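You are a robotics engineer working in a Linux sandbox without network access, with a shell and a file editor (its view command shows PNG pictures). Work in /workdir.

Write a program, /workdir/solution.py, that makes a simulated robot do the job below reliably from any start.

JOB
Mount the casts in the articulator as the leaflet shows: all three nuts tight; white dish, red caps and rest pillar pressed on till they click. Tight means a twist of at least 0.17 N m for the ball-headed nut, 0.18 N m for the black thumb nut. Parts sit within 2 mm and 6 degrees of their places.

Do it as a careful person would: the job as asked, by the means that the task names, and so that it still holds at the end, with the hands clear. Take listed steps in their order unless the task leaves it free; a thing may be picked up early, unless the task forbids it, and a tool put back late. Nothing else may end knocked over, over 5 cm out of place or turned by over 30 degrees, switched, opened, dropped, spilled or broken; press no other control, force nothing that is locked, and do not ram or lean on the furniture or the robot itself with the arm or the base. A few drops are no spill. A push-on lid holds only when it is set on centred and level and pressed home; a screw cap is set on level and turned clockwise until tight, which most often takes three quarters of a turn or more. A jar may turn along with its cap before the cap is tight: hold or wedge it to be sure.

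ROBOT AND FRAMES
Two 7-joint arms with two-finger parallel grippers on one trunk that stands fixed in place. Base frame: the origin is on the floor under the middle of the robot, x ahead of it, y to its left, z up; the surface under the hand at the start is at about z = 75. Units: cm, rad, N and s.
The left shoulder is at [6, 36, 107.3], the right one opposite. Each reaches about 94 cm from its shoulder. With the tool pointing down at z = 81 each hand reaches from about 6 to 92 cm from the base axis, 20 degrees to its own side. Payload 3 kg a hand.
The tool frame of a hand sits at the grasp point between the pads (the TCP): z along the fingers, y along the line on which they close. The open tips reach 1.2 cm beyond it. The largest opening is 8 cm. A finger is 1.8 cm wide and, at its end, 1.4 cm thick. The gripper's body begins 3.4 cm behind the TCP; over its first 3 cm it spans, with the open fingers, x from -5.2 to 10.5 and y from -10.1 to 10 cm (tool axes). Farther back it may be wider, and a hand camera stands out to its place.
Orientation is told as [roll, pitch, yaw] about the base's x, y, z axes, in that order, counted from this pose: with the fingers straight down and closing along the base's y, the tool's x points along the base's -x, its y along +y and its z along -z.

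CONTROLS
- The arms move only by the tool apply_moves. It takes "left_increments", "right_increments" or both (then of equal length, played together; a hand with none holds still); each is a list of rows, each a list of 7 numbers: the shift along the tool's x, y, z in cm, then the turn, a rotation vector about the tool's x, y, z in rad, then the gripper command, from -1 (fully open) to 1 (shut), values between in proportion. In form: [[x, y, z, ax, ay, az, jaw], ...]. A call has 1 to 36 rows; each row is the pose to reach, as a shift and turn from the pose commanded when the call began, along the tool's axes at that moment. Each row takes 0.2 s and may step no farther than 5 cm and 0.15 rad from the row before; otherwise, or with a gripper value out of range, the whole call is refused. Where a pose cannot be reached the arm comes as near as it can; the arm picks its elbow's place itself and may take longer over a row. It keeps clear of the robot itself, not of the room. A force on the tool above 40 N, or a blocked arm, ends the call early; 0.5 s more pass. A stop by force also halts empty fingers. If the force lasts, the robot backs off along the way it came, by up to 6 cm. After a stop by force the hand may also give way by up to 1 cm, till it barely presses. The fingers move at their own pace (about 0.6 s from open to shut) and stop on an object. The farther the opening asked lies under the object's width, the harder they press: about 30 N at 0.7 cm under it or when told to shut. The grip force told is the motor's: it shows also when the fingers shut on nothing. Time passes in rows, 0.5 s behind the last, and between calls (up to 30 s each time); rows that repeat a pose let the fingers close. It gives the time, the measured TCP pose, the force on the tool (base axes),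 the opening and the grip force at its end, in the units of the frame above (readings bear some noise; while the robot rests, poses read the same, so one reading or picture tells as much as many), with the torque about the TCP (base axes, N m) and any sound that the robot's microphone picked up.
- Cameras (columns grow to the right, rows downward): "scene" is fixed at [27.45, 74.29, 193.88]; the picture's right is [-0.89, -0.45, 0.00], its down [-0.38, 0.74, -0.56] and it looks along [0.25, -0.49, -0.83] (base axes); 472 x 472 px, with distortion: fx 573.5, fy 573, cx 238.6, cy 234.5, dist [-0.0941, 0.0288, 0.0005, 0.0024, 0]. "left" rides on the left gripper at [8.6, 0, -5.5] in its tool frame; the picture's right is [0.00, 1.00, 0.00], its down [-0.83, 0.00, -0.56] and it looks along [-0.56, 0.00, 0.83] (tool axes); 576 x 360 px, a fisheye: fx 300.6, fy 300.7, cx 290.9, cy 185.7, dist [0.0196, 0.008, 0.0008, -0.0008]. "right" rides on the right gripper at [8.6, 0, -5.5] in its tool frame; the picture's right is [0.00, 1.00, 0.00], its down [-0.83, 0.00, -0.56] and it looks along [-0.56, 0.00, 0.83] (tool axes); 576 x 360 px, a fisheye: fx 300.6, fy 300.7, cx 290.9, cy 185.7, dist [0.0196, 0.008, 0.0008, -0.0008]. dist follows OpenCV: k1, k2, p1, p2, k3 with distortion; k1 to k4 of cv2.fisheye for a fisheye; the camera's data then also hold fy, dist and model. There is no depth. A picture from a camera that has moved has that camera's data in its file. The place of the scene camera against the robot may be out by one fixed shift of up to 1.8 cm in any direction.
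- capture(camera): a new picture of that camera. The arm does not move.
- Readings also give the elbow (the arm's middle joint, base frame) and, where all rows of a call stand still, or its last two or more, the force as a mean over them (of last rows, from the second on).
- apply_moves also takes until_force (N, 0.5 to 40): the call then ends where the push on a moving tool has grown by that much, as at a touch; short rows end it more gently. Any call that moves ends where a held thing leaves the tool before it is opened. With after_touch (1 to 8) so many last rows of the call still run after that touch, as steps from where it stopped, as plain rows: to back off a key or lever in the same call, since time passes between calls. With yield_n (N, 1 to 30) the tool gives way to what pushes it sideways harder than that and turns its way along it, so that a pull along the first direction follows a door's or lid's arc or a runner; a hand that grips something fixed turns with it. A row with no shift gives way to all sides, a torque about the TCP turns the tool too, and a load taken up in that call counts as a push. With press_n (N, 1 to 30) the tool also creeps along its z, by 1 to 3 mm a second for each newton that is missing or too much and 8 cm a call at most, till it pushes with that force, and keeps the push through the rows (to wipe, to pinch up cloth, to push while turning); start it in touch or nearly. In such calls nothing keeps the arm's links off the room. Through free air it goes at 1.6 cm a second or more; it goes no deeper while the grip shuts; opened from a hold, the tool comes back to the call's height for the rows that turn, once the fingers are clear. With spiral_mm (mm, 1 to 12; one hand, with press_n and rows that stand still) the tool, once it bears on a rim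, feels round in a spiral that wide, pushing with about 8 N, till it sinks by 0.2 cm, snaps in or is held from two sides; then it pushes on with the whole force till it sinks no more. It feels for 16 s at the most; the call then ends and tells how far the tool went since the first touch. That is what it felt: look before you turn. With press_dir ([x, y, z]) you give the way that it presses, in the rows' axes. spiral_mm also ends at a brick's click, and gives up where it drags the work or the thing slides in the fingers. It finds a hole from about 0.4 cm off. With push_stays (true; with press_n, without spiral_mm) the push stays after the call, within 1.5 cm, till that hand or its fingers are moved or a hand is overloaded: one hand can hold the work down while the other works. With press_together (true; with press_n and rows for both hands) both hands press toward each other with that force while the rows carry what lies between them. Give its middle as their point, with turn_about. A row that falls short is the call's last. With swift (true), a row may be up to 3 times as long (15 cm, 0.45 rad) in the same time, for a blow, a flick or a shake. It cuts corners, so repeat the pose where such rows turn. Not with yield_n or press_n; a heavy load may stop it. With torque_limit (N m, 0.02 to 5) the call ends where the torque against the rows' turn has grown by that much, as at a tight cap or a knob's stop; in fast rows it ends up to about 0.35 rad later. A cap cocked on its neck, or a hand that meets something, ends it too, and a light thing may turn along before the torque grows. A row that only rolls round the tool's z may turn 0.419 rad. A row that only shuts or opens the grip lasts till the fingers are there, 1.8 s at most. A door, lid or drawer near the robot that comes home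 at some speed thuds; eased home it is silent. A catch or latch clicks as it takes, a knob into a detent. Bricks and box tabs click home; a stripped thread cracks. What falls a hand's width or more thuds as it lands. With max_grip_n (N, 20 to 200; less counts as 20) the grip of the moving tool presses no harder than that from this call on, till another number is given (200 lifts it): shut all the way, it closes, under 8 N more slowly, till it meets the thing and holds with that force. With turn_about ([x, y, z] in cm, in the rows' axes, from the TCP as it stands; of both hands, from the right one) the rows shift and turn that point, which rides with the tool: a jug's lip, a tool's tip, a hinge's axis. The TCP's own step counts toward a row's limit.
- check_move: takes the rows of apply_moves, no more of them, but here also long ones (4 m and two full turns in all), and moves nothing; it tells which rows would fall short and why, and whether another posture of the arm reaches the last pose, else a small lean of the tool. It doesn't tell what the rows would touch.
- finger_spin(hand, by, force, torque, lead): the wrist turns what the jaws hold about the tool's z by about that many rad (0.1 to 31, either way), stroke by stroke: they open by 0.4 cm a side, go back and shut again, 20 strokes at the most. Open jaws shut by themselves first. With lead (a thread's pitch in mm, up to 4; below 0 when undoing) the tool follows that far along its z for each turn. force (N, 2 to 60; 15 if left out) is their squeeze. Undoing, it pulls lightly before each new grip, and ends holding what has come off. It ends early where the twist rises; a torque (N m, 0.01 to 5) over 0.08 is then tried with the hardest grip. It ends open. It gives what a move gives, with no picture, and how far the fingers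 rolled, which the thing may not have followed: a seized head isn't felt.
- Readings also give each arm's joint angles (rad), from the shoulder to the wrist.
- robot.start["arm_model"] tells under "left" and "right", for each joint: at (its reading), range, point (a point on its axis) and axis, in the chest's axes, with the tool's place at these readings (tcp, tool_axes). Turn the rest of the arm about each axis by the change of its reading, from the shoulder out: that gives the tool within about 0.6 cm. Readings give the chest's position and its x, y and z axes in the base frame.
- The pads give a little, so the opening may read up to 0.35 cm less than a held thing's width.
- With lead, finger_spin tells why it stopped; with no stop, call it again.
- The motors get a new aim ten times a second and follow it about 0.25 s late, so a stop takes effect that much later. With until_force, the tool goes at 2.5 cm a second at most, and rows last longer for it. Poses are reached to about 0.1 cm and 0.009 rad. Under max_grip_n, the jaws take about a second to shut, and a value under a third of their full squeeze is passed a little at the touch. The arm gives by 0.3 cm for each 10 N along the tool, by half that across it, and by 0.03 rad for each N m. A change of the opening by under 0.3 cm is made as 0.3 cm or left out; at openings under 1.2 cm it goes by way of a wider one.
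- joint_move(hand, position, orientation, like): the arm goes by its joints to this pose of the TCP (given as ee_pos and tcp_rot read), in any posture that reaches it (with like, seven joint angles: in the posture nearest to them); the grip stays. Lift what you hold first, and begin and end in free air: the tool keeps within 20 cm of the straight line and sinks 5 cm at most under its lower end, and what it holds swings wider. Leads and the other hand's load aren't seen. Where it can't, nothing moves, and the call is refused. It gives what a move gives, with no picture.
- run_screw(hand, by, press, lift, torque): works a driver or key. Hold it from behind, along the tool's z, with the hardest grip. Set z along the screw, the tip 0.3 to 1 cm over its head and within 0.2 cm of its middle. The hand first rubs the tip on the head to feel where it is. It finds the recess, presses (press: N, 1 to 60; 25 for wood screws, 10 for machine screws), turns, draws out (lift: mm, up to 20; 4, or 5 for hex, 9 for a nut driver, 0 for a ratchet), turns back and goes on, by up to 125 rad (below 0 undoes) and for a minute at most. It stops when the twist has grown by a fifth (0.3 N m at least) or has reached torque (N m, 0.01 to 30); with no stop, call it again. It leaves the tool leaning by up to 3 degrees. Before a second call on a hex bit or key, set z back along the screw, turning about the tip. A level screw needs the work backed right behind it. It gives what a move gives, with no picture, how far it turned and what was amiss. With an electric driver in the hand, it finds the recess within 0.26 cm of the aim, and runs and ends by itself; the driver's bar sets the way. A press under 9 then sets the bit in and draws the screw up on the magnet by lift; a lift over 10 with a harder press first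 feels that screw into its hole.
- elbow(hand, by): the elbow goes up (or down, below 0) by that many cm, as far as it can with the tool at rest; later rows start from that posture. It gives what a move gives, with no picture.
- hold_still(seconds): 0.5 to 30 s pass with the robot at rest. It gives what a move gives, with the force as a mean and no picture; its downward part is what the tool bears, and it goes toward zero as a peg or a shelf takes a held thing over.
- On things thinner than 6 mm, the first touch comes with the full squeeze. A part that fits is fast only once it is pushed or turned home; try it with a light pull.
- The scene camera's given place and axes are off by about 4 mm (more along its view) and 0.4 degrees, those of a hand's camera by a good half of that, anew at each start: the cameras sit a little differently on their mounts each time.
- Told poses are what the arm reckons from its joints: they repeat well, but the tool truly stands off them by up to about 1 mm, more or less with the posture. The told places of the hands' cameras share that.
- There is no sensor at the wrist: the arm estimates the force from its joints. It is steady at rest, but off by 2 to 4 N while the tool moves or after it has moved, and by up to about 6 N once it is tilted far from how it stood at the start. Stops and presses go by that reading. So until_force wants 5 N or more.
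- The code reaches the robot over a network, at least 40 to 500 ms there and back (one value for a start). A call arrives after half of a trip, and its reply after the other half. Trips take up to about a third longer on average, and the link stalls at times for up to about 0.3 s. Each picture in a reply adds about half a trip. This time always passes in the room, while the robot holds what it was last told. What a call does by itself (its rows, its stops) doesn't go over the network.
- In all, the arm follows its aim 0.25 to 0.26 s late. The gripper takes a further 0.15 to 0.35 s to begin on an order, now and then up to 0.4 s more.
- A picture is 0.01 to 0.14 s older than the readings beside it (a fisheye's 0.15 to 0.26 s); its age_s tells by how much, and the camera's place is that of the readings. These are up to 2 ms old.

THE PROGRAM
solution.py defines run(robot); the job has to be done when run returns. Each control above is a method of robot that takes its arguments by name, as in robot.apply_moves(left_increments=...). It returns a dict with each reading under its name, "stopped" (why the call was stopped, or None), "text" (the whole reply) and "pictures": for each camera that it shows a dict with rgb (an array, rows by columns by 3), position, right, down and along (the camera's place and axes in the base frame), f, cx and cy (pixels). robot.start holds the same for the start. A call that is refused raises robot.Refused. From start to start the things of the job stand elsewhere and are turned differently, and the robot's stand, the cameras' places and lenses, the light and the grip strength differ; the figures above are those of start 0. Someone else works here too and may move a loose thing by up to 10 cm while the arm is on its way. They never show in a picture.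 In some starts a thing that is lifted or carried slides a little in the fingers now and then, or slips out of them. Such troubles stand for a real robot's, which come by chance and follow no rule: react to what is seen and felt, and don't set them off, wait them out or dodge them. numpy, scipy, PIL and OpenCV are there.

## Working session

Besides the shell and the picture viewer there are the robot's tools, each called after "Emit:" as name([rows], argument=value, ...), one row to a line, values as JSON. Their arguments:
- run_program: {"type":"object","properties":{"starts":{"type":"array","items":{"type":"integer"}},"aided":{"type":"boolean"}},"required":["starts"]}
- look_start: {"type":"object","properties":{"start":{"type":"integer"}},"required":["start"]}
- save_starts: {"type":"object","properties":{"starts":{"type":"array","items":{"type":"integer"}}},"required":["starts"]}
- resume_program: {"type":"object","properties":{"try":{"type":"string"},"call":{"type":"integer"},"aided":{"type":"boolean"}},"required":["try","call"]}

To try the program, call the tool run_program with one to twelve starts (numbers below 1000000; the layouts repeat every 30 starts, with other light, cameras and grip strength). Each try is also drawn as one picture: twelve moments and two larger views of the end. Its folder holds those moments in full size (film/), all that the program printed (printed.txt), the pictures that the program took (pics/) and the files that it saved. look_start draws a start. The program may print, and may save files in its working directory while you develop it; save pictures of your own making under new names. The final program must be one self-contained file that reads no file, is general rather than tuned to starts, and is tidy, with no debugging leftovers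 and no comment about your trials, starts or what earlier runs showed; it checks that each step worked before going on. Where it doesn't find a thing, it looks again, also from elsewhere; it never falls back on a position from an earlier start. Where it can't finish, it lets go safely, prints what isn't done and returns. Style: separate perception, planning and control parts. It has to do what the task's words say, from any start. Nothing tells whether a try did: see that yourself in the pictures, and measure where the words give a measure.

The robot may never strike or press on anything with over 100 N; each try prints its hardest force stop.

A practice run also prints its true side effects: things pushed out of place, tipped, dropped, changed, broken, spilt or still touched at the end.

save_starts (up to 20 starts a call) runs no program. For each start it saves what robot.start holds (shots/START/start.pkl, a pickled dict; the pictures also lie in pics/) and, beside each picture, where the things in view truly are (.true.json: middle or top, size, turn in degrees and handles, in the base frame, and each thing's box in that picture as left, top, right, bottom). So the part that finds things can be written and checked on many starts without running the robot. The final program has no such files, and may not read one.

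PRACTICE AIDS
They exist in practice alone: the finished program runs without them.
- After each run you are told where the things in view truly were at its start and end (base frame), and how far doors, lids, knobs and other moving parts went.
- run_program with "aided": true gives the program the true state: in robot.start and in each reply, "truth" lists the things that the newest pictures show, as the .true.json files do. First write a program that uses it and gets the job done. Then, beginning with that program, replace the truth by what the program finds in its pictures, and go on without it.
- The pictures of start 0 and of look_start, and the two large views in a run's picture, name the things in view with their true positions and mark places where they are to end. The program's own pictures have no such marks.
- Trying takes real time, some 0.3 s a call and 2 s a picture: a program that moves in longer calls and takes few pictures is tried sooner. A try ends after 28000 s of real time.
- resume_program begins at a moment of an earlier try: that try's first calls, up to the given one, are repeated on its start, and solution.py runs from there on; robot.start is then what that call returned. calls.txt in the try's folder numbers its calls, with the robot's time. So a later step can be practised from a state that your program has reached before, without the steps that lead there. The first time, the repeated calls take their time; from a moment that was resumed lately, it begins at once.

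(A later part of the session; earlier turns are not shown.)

```bash
cd /workdir; cat src/80_handler.py src/90_job.py
```

```text
# =============================================================================
# Control: handling the parts
# =============================================================================

@dataclass
class Load:
    """A part in the fingers."""
    part: Part
    move: Move
    hold: np.ndarray        # its pose in the tool's axes
    origin: np.ndarray      # the tool's pose when it was taken

    @property
    def pose(self):
        return self.move.arm.pose @ self.hold

    @property
    def body(self):
        return self.part.kind.shape, self.hold

    @property
    def lost(self):
        arm = self.move.arm
        return arm.opening < max(self.move.width - 0.6, 0.15) or arm.grip_force < 5


@dataclass
class Fitting:
    """A part that has been put into the articulator, and is yet to be made fast and checked."""
    step: Step
    part: Part
    arm: Arm
    place: np.ndarray       # in the lower frame's axes
    yaw: float              # of the tool when the part met its seat
    fast: bool = False      # whether it has clicked, or has been turned tight
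    squared: bool = False   # whether the plate that the thumb nut holds has been set square


class Handler:
    """Picks parts up, sets them down and puts them into the articulator."""

    SEATED = 0.27           # how far over its place a part may stop and count as seated

    def __init__(self, lookout):
        self.lookout, self.scene, self.load = lookout, lookout.scene, None

    def pick(self, part, move, pictures):
        arm, kind = move.arm, part.kind
        clearance = apply(part.pose, kind.shape.corners)[:, 2].max() + 2.6 - (part.pose @ move.grasp)[2, 3]
        arm.aim_jaws(move.opening)
        arm.travel(raised(part.pose @ move.grasp, clearance), obstacles_of(self.scene))
        self.lookout.recheck(arm, part, pictures)
        tool = part.pose @ move.grasp
        arm.hover(raised(tool, clearance - 0.7))
        if arm.lower(tool, step=0.5, force=10) and gap_between(arm.pose, tool)[0] > 0.35:
            arm.go([raised(tool, clearance)])
            raise Setback(f'the fingers met something over the {kind.name}')
        arm.set_jaws(0.0, max_grip_n=kind.squeeze)
        if abs(arm.opening - move.width) > 0.45:
            arm.set_jaws(move.opening)
            arm.go([raised(tool, clearance)])
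            raise Setback(f'the fingers did not close right on the {kind.name}')
        hold = inverse(arm.pose) @ part.pose
        hold[1, 3] -= apply(hold, move.grasp[:3, 3])[1]
        self.load = Load(part, move, hold, arm.pose)
        arm.go([shifted(arm.pose, UP * (3.6 if part.in_holder else 1.5))], step=1.0)

    def shove(self, part, shove):
        arm = shove.arm
        self.lookout.park(but=arm)
        arm.aim_jaws(0.0)
        arm.travel(shifted(shove.start, 5 * UP), obstacles_of(self.scene))
        arm.hover(shifted(shove.start, 3.5 * UP))
        if not arm.lower(shove.start, step=0.5):
            arm.lower(shove.end, step=0.5)
            part.pose = shifted(part.pose, (arm.pose - shove.start)[:3, 3] * [1, 1, 0])
        arm.rise(5.0)

    def check_grip(self):
        if self.load.lost:
            raise Setback(f'the {self.load.part.kind.name} has slipped out of the fingers')

    def carry(self, tool):
        self.check_grip()
        self.load.move.arm.travel(tool, obstacles_of(self.scene, self.load.part), self.load.body)
        self.check_grip()

    def let_go(self):
        """Opens the fingers, and takes them up clear of the part."""
        load, arm = self.load, self.load.move.arm
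        load.part.pose = load.pose
        arm.set_jaws(min(8.0, load.move.width + RELEASE_SPARE))
        self.load = None
        arm.rise(apply(load.part.pose, load.part.kind.shape.corners)[:, 2].max() + 4.5 - arm.pose[2, 3])

    def set_down(self, tool, settled, sag=0.0):
        """Lowers the load, at this pose of the tool, till it stands. It may hang lower by the sag."""
        part, arm = self.load.part, self.load.move.arm
        self.carry(shifted(tool, UP * (sag + (3.8 if part.in_holder else 1.5))))
        arm.lower(shifted(tool, -0.8 * UP), step=0.3, force=7)
        self.let_go()
        part.pose = settled

    def put_back(self):
        """Takes the load back to where it lay. One that has slipped may have been caught again at its very end."""
        load, arm = self.load, self.load.move.arm
        settled, sag = load.origin @ load.hold, 0.0
        if load.lost:
            arm.set_jaws(0.0)
            load.move = replace(load.move, width=arm.opening)
            self.check_grip()
            sag = FINGERTIP - apply(load.hold, load.part.kind.shape.corners)[:, 2].min()
            load.hold = shifted(load.hold, sag * UP)
        self.set_down(load.origin, settled, sag)

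    def give_up_load(self):
        """Sets the load on whatever is under it, if it is still held. It is next looked for on the desk there."""
        load, arm, kind = self.load, self.load.move.arm, self.load.part.kind
        if not load.lost:
            arm.lower(shifted(arm.pose, (TABLE_Z - arm.pose[2, 3]) * UP), step=0.5)
        place = apply(load.pose, kind.shape.middle)
        load.part.pose = pose_at([*place[:2], self.scene.desk.level(place)]) @ kind.rests[-1 if kind.slender else 0]
        self.load = None
        arm.set_jaws(min(8.0, load.move.width + RELEASE_SPARE))
        arm.rise(3.0)

    def tool_for(self, step, turned, lift=0.0):
        """The tool's pose that holds the load this far over its place."""
        return shifted(self.scene.frame.pose @ self.scene.place_of(step) @ turned @ inverse(self.load.hold), UP * lift)

    def height_over(self, step):
        return apply(inverse(self.scene.frame.pose), self.load.pose[:3, 3])[2] - step.place[2]

    def sight(self, step, turned):
        """Brings the load over its place, and measures both the load and the place on the way down."""
        load, arm, frame, seen = self.load, self.load.move.arm, self.scene.frame, []
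        high = max(step.entry + 4, TABLE_Z + 11 - self.tool_for(step, turned)[2, 3])
        lifts, gripped = [high, step.entry + 0.9], load.hold
        for _ in range(5):
            lift = lifts.pop(0)
            if seen:
                arm.go([self.tool_for(step, turned, lift)], step=2.0, rest=1)
                self.check_grip()
            else:
                self.carry(self.tool_for(step, turned, lift))
            picture, before = arm.picture(), frame.pose
            fit = fit_held(step.kind, gripped, picture)
            if fit.score < 0.6 * FITTING or shows_hollow(step.kind, flipped(step.kind, fit.pose), [picture]):
                raise Setback(f'the {step.kind.name} has turned in the fingers')
            load.hold = inverse(picture.tool) @ fit.pose
            if gap_between(load.hold, gripped)[0] > 0.25:
                gripped = load.hold
            seen.append(picture.masked(step.kind.shape, fit.pose))
            if not self.lookout.track(seen, self.scene.seat_of(step)):
                lifts, seen = [high + 10, high, step.entry + 0.9], []
            elif gap_between(before, frame.pose)[0] > 1.0:
                lifts, seen = [high, step.entry + 0.9], []
            elif not lifts:
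                return
        frame.rating = 0.0
        raise Setback('the articulator is not where it was')

    def insert(self, step):
        """Brings the load into its seat, or onto its thread, where the fingers still hold it."""
        load, arm = self.load, self.load.move.arm
        turned = squared(inverse(self.scene.frame.pose) @ load.move.target, 0.0)
        turned[:3, 3] = 0
        for shift in (0.0, 0.0, 0.15, -0.15):
            self.sight(step, turned)
            if step.twist and tilt_of(load.hold @ pose_at([0, 0, 0], DOWN)) > 5 * DEG:
                raise Setback(f'the {step.kind.name} sits askew in the fingers')
            goal = shifted(self.tool_for(step, turned), shift * unit(arm.pose[:3, 0] * [1, 1, 0]))
            arm.hover(shifted(goal, UP * (step.entry + 0.3)))
            arm.clicked = False
            arm.lower(shifted(goal, -0.4 * UP), step=0.2 if step.entry < 3 else 0.35)
            self.check_grip()
            if self.height_over(step) < step.entry + 0.35 if step.twist else self.feel_home(step):
                return Fitting(step, load.part, arm, self.scene.place_of(step) @ turned, arm.yaw)
            arm.go([shifted(arm.pose, UP * (step.entry + 1.5 - self.height_over(step)))], step=1.0)
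        raise Setback(f'the {step.kind.name} did not go into its place')

    def feel_home(self, step):
        """Works a load that has stopped short down into its seat. Returns whether it is there."""
        arm, limit = self.load.move.arm, self.SEATED + 0.1 * step.clicks
        for _ in range(3):
            height = self.height_over(step)
            if height > limit and not arm.clicked:
                arm.press(10, [arm.aim] * 3, spiral_mm=3)
            if self.height_over(step) > height - 0.15:
                break
        return arm.clicked or self.height_over(step) <= limit


class Fastener:
    """Presses, screws and rights parts that sit in the articulator."""

    THREAD_PITCH = 0.125
    NUT_LEVEL = 1.75        # of the TCP over a nut's place: the fingertips stay clear of what the nut clamps

    def __init__(self, scene):
        self.scene = scene

    def over(self, fitting, height, turned=0.0):
        """The tool on the part's axis, this far over its place."""
        return tool_pose(apply(self.scene.frame.pose @ fitting.place, height * UP), fitting.yaw + turned)

    def across(self, arm, place, bearing):
        """The tool at a place of the articulator, with its pads closing along a bearing of the lower frame."""
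        frame = self.scene.frame.pose
        tools = np.array([tool_pose(apply(frame, place), yaw_of(frame) + bearing + side * np.pi / 2) for side in (1, -1)])
        return tools[np.argmin(arm.kinematics.strain(tools) + 0.1 * np.abs(arm.kinematics.estimate(tools)[1] - arm.joints[6]))]

    def come_to(self, arm, tool, opening):
        arm.aim_jaws(opening)
        arm.travel(shifted(tool, 3.5 * UP), obstacles_of(self.scene))
        arm.settle(tool)

    def twist(self, arm, tool, width, angle):
        """Grips a part with the tool at this pose, turns it anticlockwise by the angle and lets go."""
        self.come_to(arm, tool, width + 1.2)
        arm.set_jaws(0.0, max_grip_n=200)
        arm.follow([turned_about(arm.aim, about_z(angle), tool[:3, 3])], spin=0.05, rest=1)
        arm.set_jaws(width + RELEASE_SPARE)
        arm.rise(3.5)

    def press_home(self, fitting):
        """Pushes harder and harder till the part clicks; the last push is the hardest that the arm allows."""
        arm = fitting.arm
        for force in (20, 27, 30):
            if not arm.clicked:
                arm.press(force)
        if not arm.clicked:
            arm.lower(shifted(arm.pose, -2.0 * UP), step=0.06, force=33)
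        fitting.fast = arm.clicked

    def poke_home(self, fitting):
        """The same with the shut fingertips on top of the part."""
        arm, top = fitting.arm, fitting.step.kind.shape.corners[:, 2].max() + FINGERTIP
        self.come_to(arm, self.over(fitting, top + fitting.step.entry + 0.5), 0.0)
        if arm.lower(self.over(fitting, top - 0.5)):
            self.press_home(fitting)
        arm.rise(4.5)

    def start_thread(self, fitting):
        """Turns the nut that the fingers hold under a light push, so that the thread takes it."""
        arm, axis = fitting.arm, self.over(fitting, 0.0)[:3, 3]
        arm.press(7, [arm.aim] * 3)
        angles = [*np.linspace(0, FIRST_TURN, 26)[1:], FIRST_TURN]
        arm.press(7, [turned_about(arm.aim, about_z(-angle), axis) for angle in angles], torque_limit=0.3)

    def restart_thread(self, fitting):
        """Turns a nut that the thread has not taken back, and starts it anew."""
        arm, height, width = fitting.arm, fitting.step.entry + 1.1, fitting.step.kind.grips[0].width
        self.come_to(arm, self.over(fitting, height, -FIRST_TURN), width + 1.2)
        arm.set_jaws(0.0, max_grip_n=200)
        arm.follow([self.over(fitting, height, angle) for angle in np.linspace(-FIRST_TURN, 0, 3)])
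        self.start_thread(fitting)
        arm.set_jaws(width + RELEASE_SPARE)
        arm.rise(4.5)

    def screw_down(self, fitting):
        """Spins a nut that is started on its thread till its twist is well over what is asked.

        Weak pads slip before that; the last round then makes sure of a smaller margin.
        """
        arm, step, tool = fitting.arm, fitting.step, self.over(fitting, self.NUT_LEVEL)
        self.come_to(arm, tool, step.kind.grips[0].width + 1.2)
        for margin in (1.45, 1.45, 1.45, 1.45, 1.1):
            arm.settle(tool)
            stopped = arm.spin(4 * np.pi, margin * step.twist, self.THREAD_PITCH)
            if stopped:
                break
        fitting.fast = 'torque' in (stopped or '')
        arm.set_jaws(step.kind.grips[0].width + 1.2)
        arm.rise(5.0)

    def square_plate(self, fitting):
        """Undoes the thumb nut a little, and turns back the orange plate, which the thread drags to the end of its play."""
        arm, plate = fitting.arm, self.scene.mounted_part(ORANGE_PLATE)
        fitting.fast = False
        self.twist(arm, self.over(fitting, self.NUT_LEVEL - 0.15, -1.5), THUMB_NUT.grips[0].width, 50 * DEG)
        self.twist(arm, self.across(arm, apply(plate.pose, 1.35 * UP), 0.0), ORANGE_PLATE.grips[0].width, 8 * DEG)
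        fitting.squared = True

    def plumb(self, arm, step):
        """Sets the pin upright in its guide: the pads square its head one way, then the other."""
        grip = step.kind.grips[0]
        for bearing in (np.pi / 2, 0.0):
            self.twist(arm, self.across(arm, apply(self.scene.place_of(step), grip.point) + 0.45 * UP, bearing), grip.width, 0.0)


# =============================================================================
# The job
# =============================================================================

class Job:
    """Goes through the leaflet, and tries again where a step goes wrong."""

    ATTEMPTS = 8

    def __init__(self, robot):
        self.refused = robot.Refused
        self.arms = [Arm(robot, 'left'), Arm(robot, 'right')]
        self.lookout = Lookout(self.arms)
        self.scene = self.handler = self.fastener = self.fitting = None
        self.shunned = []       # grasps that have failed on a part as it lies now

    def persist(self, action, *arguments):
        """Carries the action out, starting it afresh after each setback."""
        self.shunned = []
        for _ in range(self.ATTEMPTS):
            try:
                return action(*arguments)
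            except (Setback, self.refused) as setback:
                reason = str(setback)
                print(f'Trying again: {reason}.')
                self.free_hands()
        raise Failure(reason)

    def free_hands(self):
        """Puts back what is still held."""
        handler = self.handler
        if handler and handler.load:
            try:
                handler.put_back()
            except (Setback, self.refused):
                handler.give_up_load()

    def take(self, part, plan, clearing=True):
        """Looks at the part and picks it up for the move that `plan` asks of a planner. Returns that move."""
        def move_of(arms):
            return plan(Planner(arms, self.scene, part, self.shunned))

        if part.rating < TRUSTED:
            self.lookout.search(part)
        move = move_of(self.arms)
        for _ in range(2):
            arm = move.arm if move else self.arms[int(part.middle[1] < 0)]
            pictures = self.lookout.inspect(arm, part, part.pose @ move.grasp if move else arm.pose)
            move = move_of([arm]) or move_of(self.arms)
            if move and move.arm is arm:
                self.shunned.append((arm.name, (part.pose @ move.grasp)[:3, :3]))
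                self.handler.pick(part, move, pictures)
                self.shunned.pop()
                return move
        if clearing:
            self.make_room(part, plan)
        raise Setback(f'the hands had no room to move the {part.kind.name}')

    def make_room(self, part, plan):
        """Moves away the loose part that shuts this one in, or else pushes this one into the open."""
        blocker = part_that_blocks(self.arms, self.scene, part, plan)
        shove = None if blocker or part.in_holder else shove_for(self.arms, self.scene, part)
        if blocker:
            self.move_aside(blocker, clearing=False)
        elif shove:
            self.handler.shove(part, shove)

    def move_aside(self, part, clearing=True):
        self.stop_over(self.take(part, Planner.stopover, clearing))

    def stop_over(self, move):
        self.handler.set_down(move.target @ move.grasp, move.settled)
        self.shunned = []

    def start(self):
        self.lookout.survey()
        self.scene = self.lookout.scene
        self.handler, self.fastener = Handler(self.lookout), Fastener(self.scene)

    def set_up(self):
        """Step 1: the lower frame stands where both arms reach it, with room around it."""
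        scene = self.scene
        if scene.frame.rating < TRUSTED:
            self.lookout.search(scene.frame)
        site = scene.site = choose_site(self.arms, scene)
        for _ in scene.loose:
            part = part_in_the_way(self.arms, scene)
            if part is None:
                break
            self.move_aside(part)
        if site is not scene.frame.pose:
            move = self.take(scene.frame, lambda planner: planner.direct(site))
            self.handler.set_down(move.target @ move.grasp, site)
        for arm in sorted(self.arms, key=lambda arm: arm.parked):
            self.lookout.calibrate(arm)
        if gap_between(scene.frame.pose, site)[0] > 2.5:
            raise Setback('the lower frame does not stand where it should')

    def fetch(self, step):
        """Takes up a part for the step, by way of the desk where it has to be turned upright or handed over."""
        scene = self.scene
        parts = [part for part in scene.loose if part.kind is step.kind]
        part = min(parts, key=lambda part: (part.rating < TRUSTED, np.linalg.norm(part.middle - scene.frame.middle)))
        for stops in range(6):
            scene.site = scene.frame.pose
            place = shifted(scene.site @ scene.place_of(step), -PRESS_GIVE * step.clicks * UP)
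            move = self.take(part, lambda planner: planner.toward(place, step.twist > 0, stops))
            if move.settled is None:
                return
            self.stop_over(move)
        raise Setback(f'the {step.kind.name} could not be turned upright')

    def put_in(self, step):
        self.fetch(step)
        self.fitting = self.handler.insert(step)
        try:
            if step.twist:
                self.fastener.start_thread(self.fitting)
            elif step.clicks:
                self.fastener.press_home(self.fitting)
        finally:
            self.handler.let_go()

    def mount(self, step):
        """Puts the step's part in, makes it fast and checks it."""
        scene, fastener = self.scene, self.fastener
        if scene.frame.rating < TRUSTED:
            self.lookout.relocate()
        if not self.fitting:
            self.put_in(step)
        fitting = self.fitting
        if step.twist:
            fastener.screw_down(fitting)
        elif step.clicks and not fitting.fast:
            fastener.poke_home(fitting)
        fit = self.lookout.measure_mounted(fitting.arm, step, fitting.part, fitting.place)
        if not self.is_done(fitting, fit):
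            self.prepare_retry(fitting, fit)
            raise Setback(f'the {step.kind.name} is not home')
        if step.kind is THUMB_NUT and not fitting.squared:
            fastener.square_plate(fitting)
            return self.mount(step)
        measured = blend(fitting.place, fit.pose, 0.5 * sits_right(step.kind, fit, fitting.place))
        scene.mount(fitting.part, squared(measured, step.place[2]))
        self.fitting = None

    @staticmethod
    def is_done(fitting, fit):
        step, right = fitting.step, sits_right(fitting.step.kind, fit, fitting.place)
        if step.twist:
            return fitting.fast and (right or fit.score < FITTING)
        return fitting.fast if step.clicks else right

    def prepare_retry(self, fitting, fit):
        """A nut that sits on its thread stays there to be turned on; any other part is to be taken up again."""
        step = fitting.step
        aside, height = offset_from(step.kind, fit, fitting.place)
        if not (step.twist and fit.score > FITTING and aside < 0.5):
            fitting.part.pose, self.fitting = self.scene.frame.pose @ fit.pose, None
        elif height > step.entry - 0.15:
            self.fastener.restart_thread(fitting)

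    def plumb_pin(self):
        step = next(step for step in LEAFLET if step.kind is PIN)
        arm = min(self.arms, key=lambda arm: arm.parked)
        above = self.fastener.across(arm, np.add(step.place, 16 * UP), np.pi / 2)
        self.lookout.track([self.lookout.look_from(arm, above)], self.scene.seat_of(step))
        self.fastener.plumb(arm, step)

    def work(self):
        self.persist(self.start)
        self.persist(self.set_up)
        for step in LEAFLET:
            self.persist(self.mount, step)
        self.persist(self.plumb_pin)

    def withdraw(self):
        self.free_hands()
        for arm in self.arms:
            try:
                arm.park(self.scene and obstacles_of(self.scene))
            except (Setback, self.refused) as setback:
                print(f'The {arm.name} arm is not parked: {setback}.')


def run(robot):
    job = Job(robot)
    try:
        job.work()
        print('The casts are mounted.')
    except Failure as failure:
        left = [step.kind.name for step in LEAFLET[len(job.scene.mounted) if job.scene else 0:]]
        print(f'Stopped: {failure}. Not done: {", ".join(left) or "setting the pin plumb"}.')
    finally:
        job.withdraw()
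```

```bash
cd /workdir; sed -n 30,118p src/55_plan.py; cat src/60_arm.py src/70_lookout.py
```

```text
PITCHES = np.arange(-24, 24) * 7.5 * DEG
YAWS = np.arange(24) * 15 * DEG


@lru_cache(None)
def grasps_of(kind):
    rows = []
    for rank, grip in enumerate(kind.grips):
        for pitch, (x, z) in itertools.product(PITCHES, PAD_POINTS):
            tool = tool_pose([0, 0, 0], np.pi / 2, pitch) @ pose_at([-x, 0, -z])
            for bearing in grip.bearings or YAWS:
                cost = 0.5 * rank + z + 4 * abs(x)
                rows.append((pose_at(grip.point, about_z(bearing)) @ tool, grip.width, pitch, bearing, cost))
    return Grasps(*map(np.array, zip(*rows)))


def fits_in_hand(kind, grasp, width):
    """Whether the hand touches the part with its pads alone."""
    fingers, rest, _, _ = hand_model(round(width + 0.5, 1))
    local = apply(inverse(grasp), kind.shape.skin)
    return fingers.distance(local).min() > 0 and rest.distance(local).min() > 0.3


def effort(arm, tools):
    """How much each tool pose is to be avoided, for its slant and for the arm's sake."""
    roll, lean = np.arcsin(np.abs(tools[..., 2, 1]).clip(0, 1)), np.arccos((-tools[..., 2, 2]).clip(-1, 1))
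    corners = np.array([[0, 0, 1.2], [10.6, 0, -4.9], [-5.2, 0, -4.3], [0, 10.1, -3.5], [0, -10.1, -3.5]])
    heights = tools[..., 2, :3] @ corners.T + tools[..., 2, 3, None]
    heights[..., 0] -= 0.9 * np.abs(tools[..., 2, 0])
    cost = (lean / (25 * DEG)) ** 2 + (roll / (8 * DEG)) ** 2 + arm.kinematics.strain(tools)
    return np.where((lean < 56 * DEG) & (heights.min(-1) > TABLE_Z), cost, np.inf)


def equivalents(kind, pose):
    """All the poses in which the part looks and fits the same."""
    yaws = np.arange(kind.symmetry) * 2 * np.pi / kind.symmetry if kind.symmetry else YAWS
    return np.array([pose @ pose_at([0, 0, 0], about_z(yaw)) for yaw in yaws])


@lru_cache(None)
def outcomes(kind, bearing):
    """For each tilt at which the part may be let go: the tilt at which it comes to rest, and the risk on the way."""
    ends, count = kind.settling(bearing), len(TILTS)
    risks = np.full(count, np.inf)
    for k, end in enumerate(ends):
        fall = abs(wrap(TILTS[k] - TILTS[end]))
        doubt = int(max(3, 0.6 * fall / TILT_STEP))
        if end >= 0 and fall < 40 * DEG and ends[k - doubt] == ends[(k + doubt) % count] == end:
            risks[k] = (fall / (8 * DEG)) ** 2
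    return wrap(TILTS[ends]), risks


def free_spots(scene, part):
    """Plain, level places with room for the part and a hand, and how much each is to be avoided."""
    desk, size = scene.desk, min(part.kind.shape.radius, 7.5)
    spots = np.stack(np.meshgrid(np.arange(desk.front, desk.front + 45, 1.5), np.arange(desk.right + 14, desk.left, 1.5)), -1)
    spots = spots[(desk.room(spots) > size + 4) & (np.abs(desk.inside_mats(spots)) > size + 1.2)]
    things = [apply(other.pose, other.kind.shape.skin[::3]) for other in scene.others(part)]
    things += [apply(pose, HOLDER.corners) for pose in scene.holders]
    gap = KDTree(np.vstack(things)[:, :2]).query(spots)[0] - size
    plain = KDTree(desk.rough).query(spots)[0] - size
    away = KDTree(apply(scene.site, LOWER.shape.skin)[:, :2]).query(spots)[0] - size
    costs = (0.6 * np.maximum(6 - gap, 0) + 3 * np.maximum(1.5 - plain, 0) + 0.6 * np.maximum(11 - away, 0)
             + 0.03 * np.linalg.norm(spots - part.middle[:2], axis=1) + 0.03 * away
             + 3 * np.maximum(2.5 - gap, 0) + 3 * np.maximum(5 - away, 0))
    usable = (gap > 0.8) & (away > 2.8)
    return spots[usable], costs[usable]


@dataclass
class Move:
    """One arm takes a part by a grasp and brings it to a target."""
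    arm: object
    grasp: np.ndarray           # the tool's pose in the part's axes
    width: float
    opening: float              # with which the fingers come down
    target: np.ndarray          # the part's pose when it is let go
    settled: np.ndarray = None  # its pose after that, if this is only a stop on the way


class Planner:
    """Chooses how to move one part: straight to its place if a grasp allows that, else to where one will."""

    def __init__(self, arms, scene, part, shunned=()):
        self.arms, self.scene, self.part, self.kind, self.shunned = arms, scene, part, part.kind, shunned
        self.grasps = grasps_of(part.kind)
        self.obstacles = obstacles_of(scene, without=part)
        self.known = {}



# =============================================================================
# Control: one arm
# =============================================================================

class Setback(Exception):
    """A step did not go as planned; it may be tried again after a new look."""


class Failure(Exception):
    """The job can't be finished."""


class Arm:
    """One arm with its gripper and camera. Poses are those of the tool in the base frame."""

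    def __init__(self, robot, name):
        self.robot, self.name = robot, name
        self.kinematics = Kinematics(robot.start, name)
        self.side = self.kinematics.side
        self.camera = Camera()
        self.jaw, self.parked, self.clicked = -1.0, False, False
        self.reply = robot.start
        self.aim = self.pose        # the pose last commanded, from which rows are counted
        self.mount = inverse(self.pose) @ Picture(robot.start['pictures'][name], self.pose, self.opening, self.camera).told

    def _reading(self, key):
        return self.reply[f'{self.name}_{key}']

    @property
    def pose(self):
        return pose_at(self._reading('ee_pos'), Rotation.from_euler('xyz', self._reading('tcp_rot')).as_matrix() @ DOWN)

    @property
    def yaw(self):
        return yaw_of(self.pose[:3, :3] @ DOWN.T)

    @property
    def opening(self):
        return self._reading('gripper_width')

    @property
    def grip_force(self):
        return self._reading('finger_force')

    @property
    def joints(self):
        return np.array(self._reading('joint angles'))

    def call(self, control, **arguments):
        self.reply = getattr(self.robot, control)(**arguments)
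        self.aim, self.parked = self.pose, False
        self.clicked |= any(sound in str(self.reply.get('heard')) for sound in ('snap', 'click'))
        return self.reply

    def rows(self, poses, **options):
        """Runs through the poses, one a row. Returns why it stopped early, if it did."""
        rows = [[*map(float, local[:3, 3]), *map(float, turn_of(local)), float(self.jaw)]
                for local in (inverse(self.aim) @ pose for pose in poses)]
        stopped = self.call('apply_moves', **{f'{self.name}_increments': rows}, **options)['stopped']
        distance, angle = gap_between(self.pose, poses[-1])
        if not stopped and 'press_n' not in options and distance < 0.25 and angle < 0.03:
            self.aim = blend(poses[-1], self.pose, 0.35)
        return stopped

    def follow(self, goals, step=4.0, spin=0.14, rest=0, **options):
        """Goes in straight lines through the goals. Returns why it stopped early, if it did."""
        shortfalls = 0
        while True:
            poses, last = [], self.aim
            for goal in goals:
                distance, angle = gap_between(last, goal)
                count = int(np.ceil(max(distance / step, angle / spin) - 1e-3))
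                poses += [blend(last, goal, (k + 1) / count) for k in range(count)]
                last = goal
            poses += [last] * max(rest, 1 - len(poses))
            batch, goals = poses[:36], poses[36:]
            stopped = self.rows(batch, **options)
            if stopped:
                return stopped
            distance, angle = gap_between(self.pose, batch[-1])
            if distance > 0.5 or angle > 0.04:
                shortfalls, goals = shortfalls + 1, goals or [last]
            if not goals or shortfalls == 3:
                return 'it fell short' if goals else None

    def go(self, goals, **options):
        stopped = self.follow(goals, **options)
        if stopped:
            raise Setback(f'the {self.name} arm stopped on its way ({stopped})')

    def travel(self, goal, obstacles, load=None):
        """Goes to the goal over whatever stands between, first swinging the elbow to where it will keep clear."""
        opening = self.opening if load else max(self.opening, 4 * (1 - self.jaw))
        if not load and abs(self.joints[4]) > 2.1:
            self.unflip()

        def way():
            return route(self.kinematics, self.pose, self.joints[6], goal, obstacles, opening, load)
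        poses = way()
        if better_posture(self.kinematics, self.joints, poses, obstacles):
            lift = next((h for h in range(8) if obstacles.admit(shifted(self.pose, UP * h), opening, 2.0, load)), 8)
            self.go([shifted(self.pose, UP * lift)], rest=1)
            self.swing_elbow(better_posture(self.kinematics, self.joints, way(), obstacles))
            poses = way()
        self.go(poses, rest=1)

    def unflip(self):
        """Takes a wrist that has flipped over back to its usual posture, high over the desk."""
        position, pitch = [55.0, 20.0 * self.side, 106.0], 0.25
        self.follow([pose_at(place, self.pose[:3, :3]) for place in ([*self.pose[:2, 3], position[2]], position)], rest=1)
        usual = self.kinematics.posture(tool_pose(position, 0, pitch))
        self.call('joint_move', hand=self.name, position=position, orientation=[0.0, pitch, 0.0], like=usual.tolist())

    def swing_elbow(self, postures):
        """Goes through the postures, as far as the robot allows, with the tool where it is."""
        here = {'position': self._reading('ee_pos'), 'orientation': self._reading('tcp_rot')}
        with suppress(self.robot.Refused):
            for posture in postures:
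                self.call('joint_move', hand=self.name, like=posture.tolist(), **here)

    def rise(self, lift):
        self.follow([raised(self.pose, lift)], step=2.0, rest=1)

    def park(self, obstacles=None):
        """Goes to the arm's own side, out of the other's way."""
        if not self.parked:
            rest = tool_pose([47, 48 if self.side > 0 else -36, 104], 0, 0.25)
            self.aim_jaws(8.0)
            self.travel(rest, obstacles) if obstacles else self.go([rest], rest=1)
            self.parked = True

    def settle(self, goal):
        """Goes to the goal through free air, and takes out what an earlier push has left of an error."""
        self.go(sweep_to(self.kinematics, self.pose, self.joints[6], goal)[1:], rest=1)
        for _ in range(2):
            if gap_between(self.pose, goal)[0] > 0.08:
                self.aim = self.pose
                self.go([goal], rest=1)

    def hover(self, goal):
        """Comes down on the goal from a little higher, taking out what the arm lags on the way."""
        for lift in (0.25, 0.0):
            self.aim = self.pose
            self.go([shifted(goal, UP * lift)], step=1.5, rest=1)
        self.aim = self.pose

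    def lower(self, goal, step=0.2, force=8):
        """Goes gently toward the goal. Returns whether it touched something on the way."""
        stopped = self.follow([goal], step=step, until_force=force)
        return stopped is not None

    def press(self, force, poses=None, **options):
        """Pushes straight down with this force, standing still or going through the poses."""
        down = -self.aim[2, :3]
        return self.rows(poses or [self.aim] * 7, press_n=force, press_dir=down.tolist(), **options)

    def spin(self, angle, torque, pitch):
        """Turns what lies between the fingers clockwise, stroke by stroke. Returns why it stopped early, if it did."""
        stopped = self.call('finger_spin', hand=self.name, by=angle, force=20, torque=torque, lead=10 * pitch)['stopped']
        self.aim_jaws(self.opening)
        return stopped

    def aim_jaws(self, opening):
        """Sets the opening that the fingers take up with the next rows."""
        self.jaw = float(np.clip(1 - opening / 4, -1, 1))

    def set_jaws(self, opening, **options):
        self.aim_jaws(opening)
        return self.rows([self.aim] * 3, **options)

    def picture(self):
        reply = self.robot.capture(camera=self.name)
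        return Picture(reply['pictures'][self.name], self.pose, self.opening, self.camera)


# =============================================================================
# Control: looking
# =============================================================================

class Lookout:
    """Takes the pictures that keep the scene true."""

    SWEEPS = ((0.0, ((39, 34), (55, 34), (70, 34), (70, 11), (55, 11), (39, 11))),
              (0.7, ((44, 36), (60, 36), (74, 30), (62, 16), (58, -2), (42, 8))),
              (-0.7, ((36, 38), (52, 38), (68, 38), (68, 20), (52, 20), (36, 20))))

    def __init__(self, arms):
        self.arms, self.scene = arms, None

    def park(self, but=None):
        for arm in self.arms:
            if arm is not but and not arm.parked:
                arm.park(self.scene and obstacles_of(self.scene))

    def look_from(self, arm, pose):
        self.park(but=arm)
        arm.aim_jaws(8.0)
        arm.travel(pose, obstacles_of(self.scene))
        return arm.picture()

    def sweep(self, number):
        """Pictures of the whole desk from high above; each number gives other views."""
        yaw, places = self.SWEEPS[number]
        pictures = []
        for arm in self.arms:
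            self.park(but=arm if self.scene else None)
            for x, y in places:
                pose = tool_pose([x, arm.side * y, 106], arm.side * yaw, 0.25)
                arm.aim_jaws(8.0)
                arm.travel(pose, obstacles_of(self.scene)) if self.scene else arm.follow([pose], rest=1)
                pictures.append(arm.picture())
        return pictures

    def survey(self):
        """Finds the desk, the lower frame and as many of the parts as show."""
        pictures = []
        for number in range(len(self.SWEEPS)):
            pictures += self.sweep(number)
            for arm in self.arms:
                own = [picture for picture in pictures if picture.camera is arm.camera]
                learn_table_tone(own)
                calibrate_on_fingers(own[-1])
            self.scene = find_scene(pictures) or self.scene
            if self.scene and min(part.rating for part in self.scene.others()) > TRUSTED:
                break
        if not self.scene or self.scene.frame.rating < TRUSTED:
            raise Failure('the lower frame was not found')

    def finder(self, pictures, part, near=True):
        known = [other for other in self.scene.others(part) if other.rating > TRUSTED]
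        return Finder(pictures, self.scene.desk, known, part.middle if near else None)

    def find_near(self, pictures, part):
        """The best candidate for the part about where it was, or None."""
        if not pictures:
            return None
        finder = self.finder(pictures, part)
        found = finder.find(part.kind, part.pose)
        return found if found.rating >= TRUSTED else finder.find(part.kind, part.pose, thorough=True)

    def search(self, part):
        """Looks over the whole desk for a part that is not where it was. A doubtful find is left to the close look."""
        pictures = []
        for number in range(len(self.SWEEPS)):
            pictures += self.sweep(number)
            found = self.finder(pictures, part, near=False).find(part.kind, thorough=True)
            if part.update(found):
                return
        if found is None or found.rating < 0.3 * TRUSTED:
            raise Failure(f'the {part.kind.name} was not found')
        part.pose = found.pose

    def relocate(self):
        """Looks from high above for an articulator that is not where it was."""
        frame = self.scene.frame
        for number in range(len(self.SWEEPS)):
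            pictures = self.sweep(number)
            if self.track([pictures[k] for k in best_views(pictures, LOWER.shape, frame.pose, 4)]):
                frame.rating = 1.0
                return
        raise Failure('the articulator was not found')

    def inspect(self, arm, part, last):
        """Measures a loose part from close by, ending with the tool turned much like `last`. Returns the pictures."""
        farther = 0.0
        for _ in range(4):
            expected = part.middle
            pictures = [self.look_from(arm, pose) for pose in viewpoints(arm, self.scene, part, last, farther)]
            found = self.find_near(pictures, part)
            seen = part.update(found)
            if seen and not farther and np.linalg.norm(part.middle - expected) < 3:
                return pictures
            if farther and not seen:
                if found is None or found.rating < 0.6 * TRUSTED:
                    break
                part.pose = found.pose
            farther = 0.0 if seen or farther else 13.0
        part.rating = 0.0
        raise Setback(f'the {part.kind.name} is not where it was')

    def recheck(self, arm, part, pictures):
        """A last look before the fingers come down."""
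        pictures = pictures + [arm.picture()]
        now = self.finder(pictures[-1:], part).judge(part.kind, part.pose, 0.03)
        if now.rating < 0.6 * TRUSTED or np.linalg.norm(now.middle - part.middle) > 0.5:
            raise Setback(f'the {part.kind.name} has moved')
        finder = self.finder(pictures, part)
        closer = finder.levelled(finder.judge(part.kind, part.pose, 0.05))
        if closer.rating > TRUSTED:
            part.pose = closer.pose

    def track(self, pictures, seat=None):
        """Takes the articulator's pose, and that of one mounted part in it, from the pictures. Returns whether they show it."""
        scene = self.scene
        fit = fit_articulator(scene, pictures, scene.frame.pose)
        if fit.score < FITTING:
            fit = find_articulator(scene, pictures)
        if fit.score < FITTING:
            return False
        scene.frame.pose = fit.pose
        if seat:
            fit = fit_seat(scene, seat, pictures)
            if fit.score > FITTING:
                seat.pose = squared(inverse(scene.frame.pose) @ fit.pose, seat.pose[2, 3])
        return True

    def calibrate(self, arm):
        """Learns how the arm's camera sits, from three views of the bare lower frame."""
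        frame = self.scene.frame
        pictures = [self.look_from(arm, tool_pose(frame.middle + 12 * UP, arm.side * yaw * DEG)) for yaw in (-85, -15, 55)]
        if not self.track(pictures):
            frame.rating = 0.0
            raise Setback('the lower frame is not where it was')
        sights = [(picture, LOWER.shape, False) for picture in pictures] + [(pictures[1], finger_marks(8.0), True)]
        calibrate(arm.camera, sights, FINE, frame.pose)
        self.track(pictures)

    def measure_mounted(self, arm, step, part, place):
        """The fit of a part that should sit at this place of the articulator, in the lower frame's axes.

        A doubtful first look, from where the hand stands, is followed by two from the sides.
        """
        scene, pictures = self.scene, [arm.picture()]
        for again in (False, True):
            part.pose = scene.frame.pose @ place
            if again:
                pictures = [self.look_from(arm, pose) for pose in viewpoints(arm, scene, part, arm.pose)[::-1]] or pictures
            self.track([picture.masked(*part.blocker) for picture in pictures])
            fit = fit_mounted(scene, step, place, pictures)
            if sits_right(step.kind, fit, place):
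                break
        return fit
```

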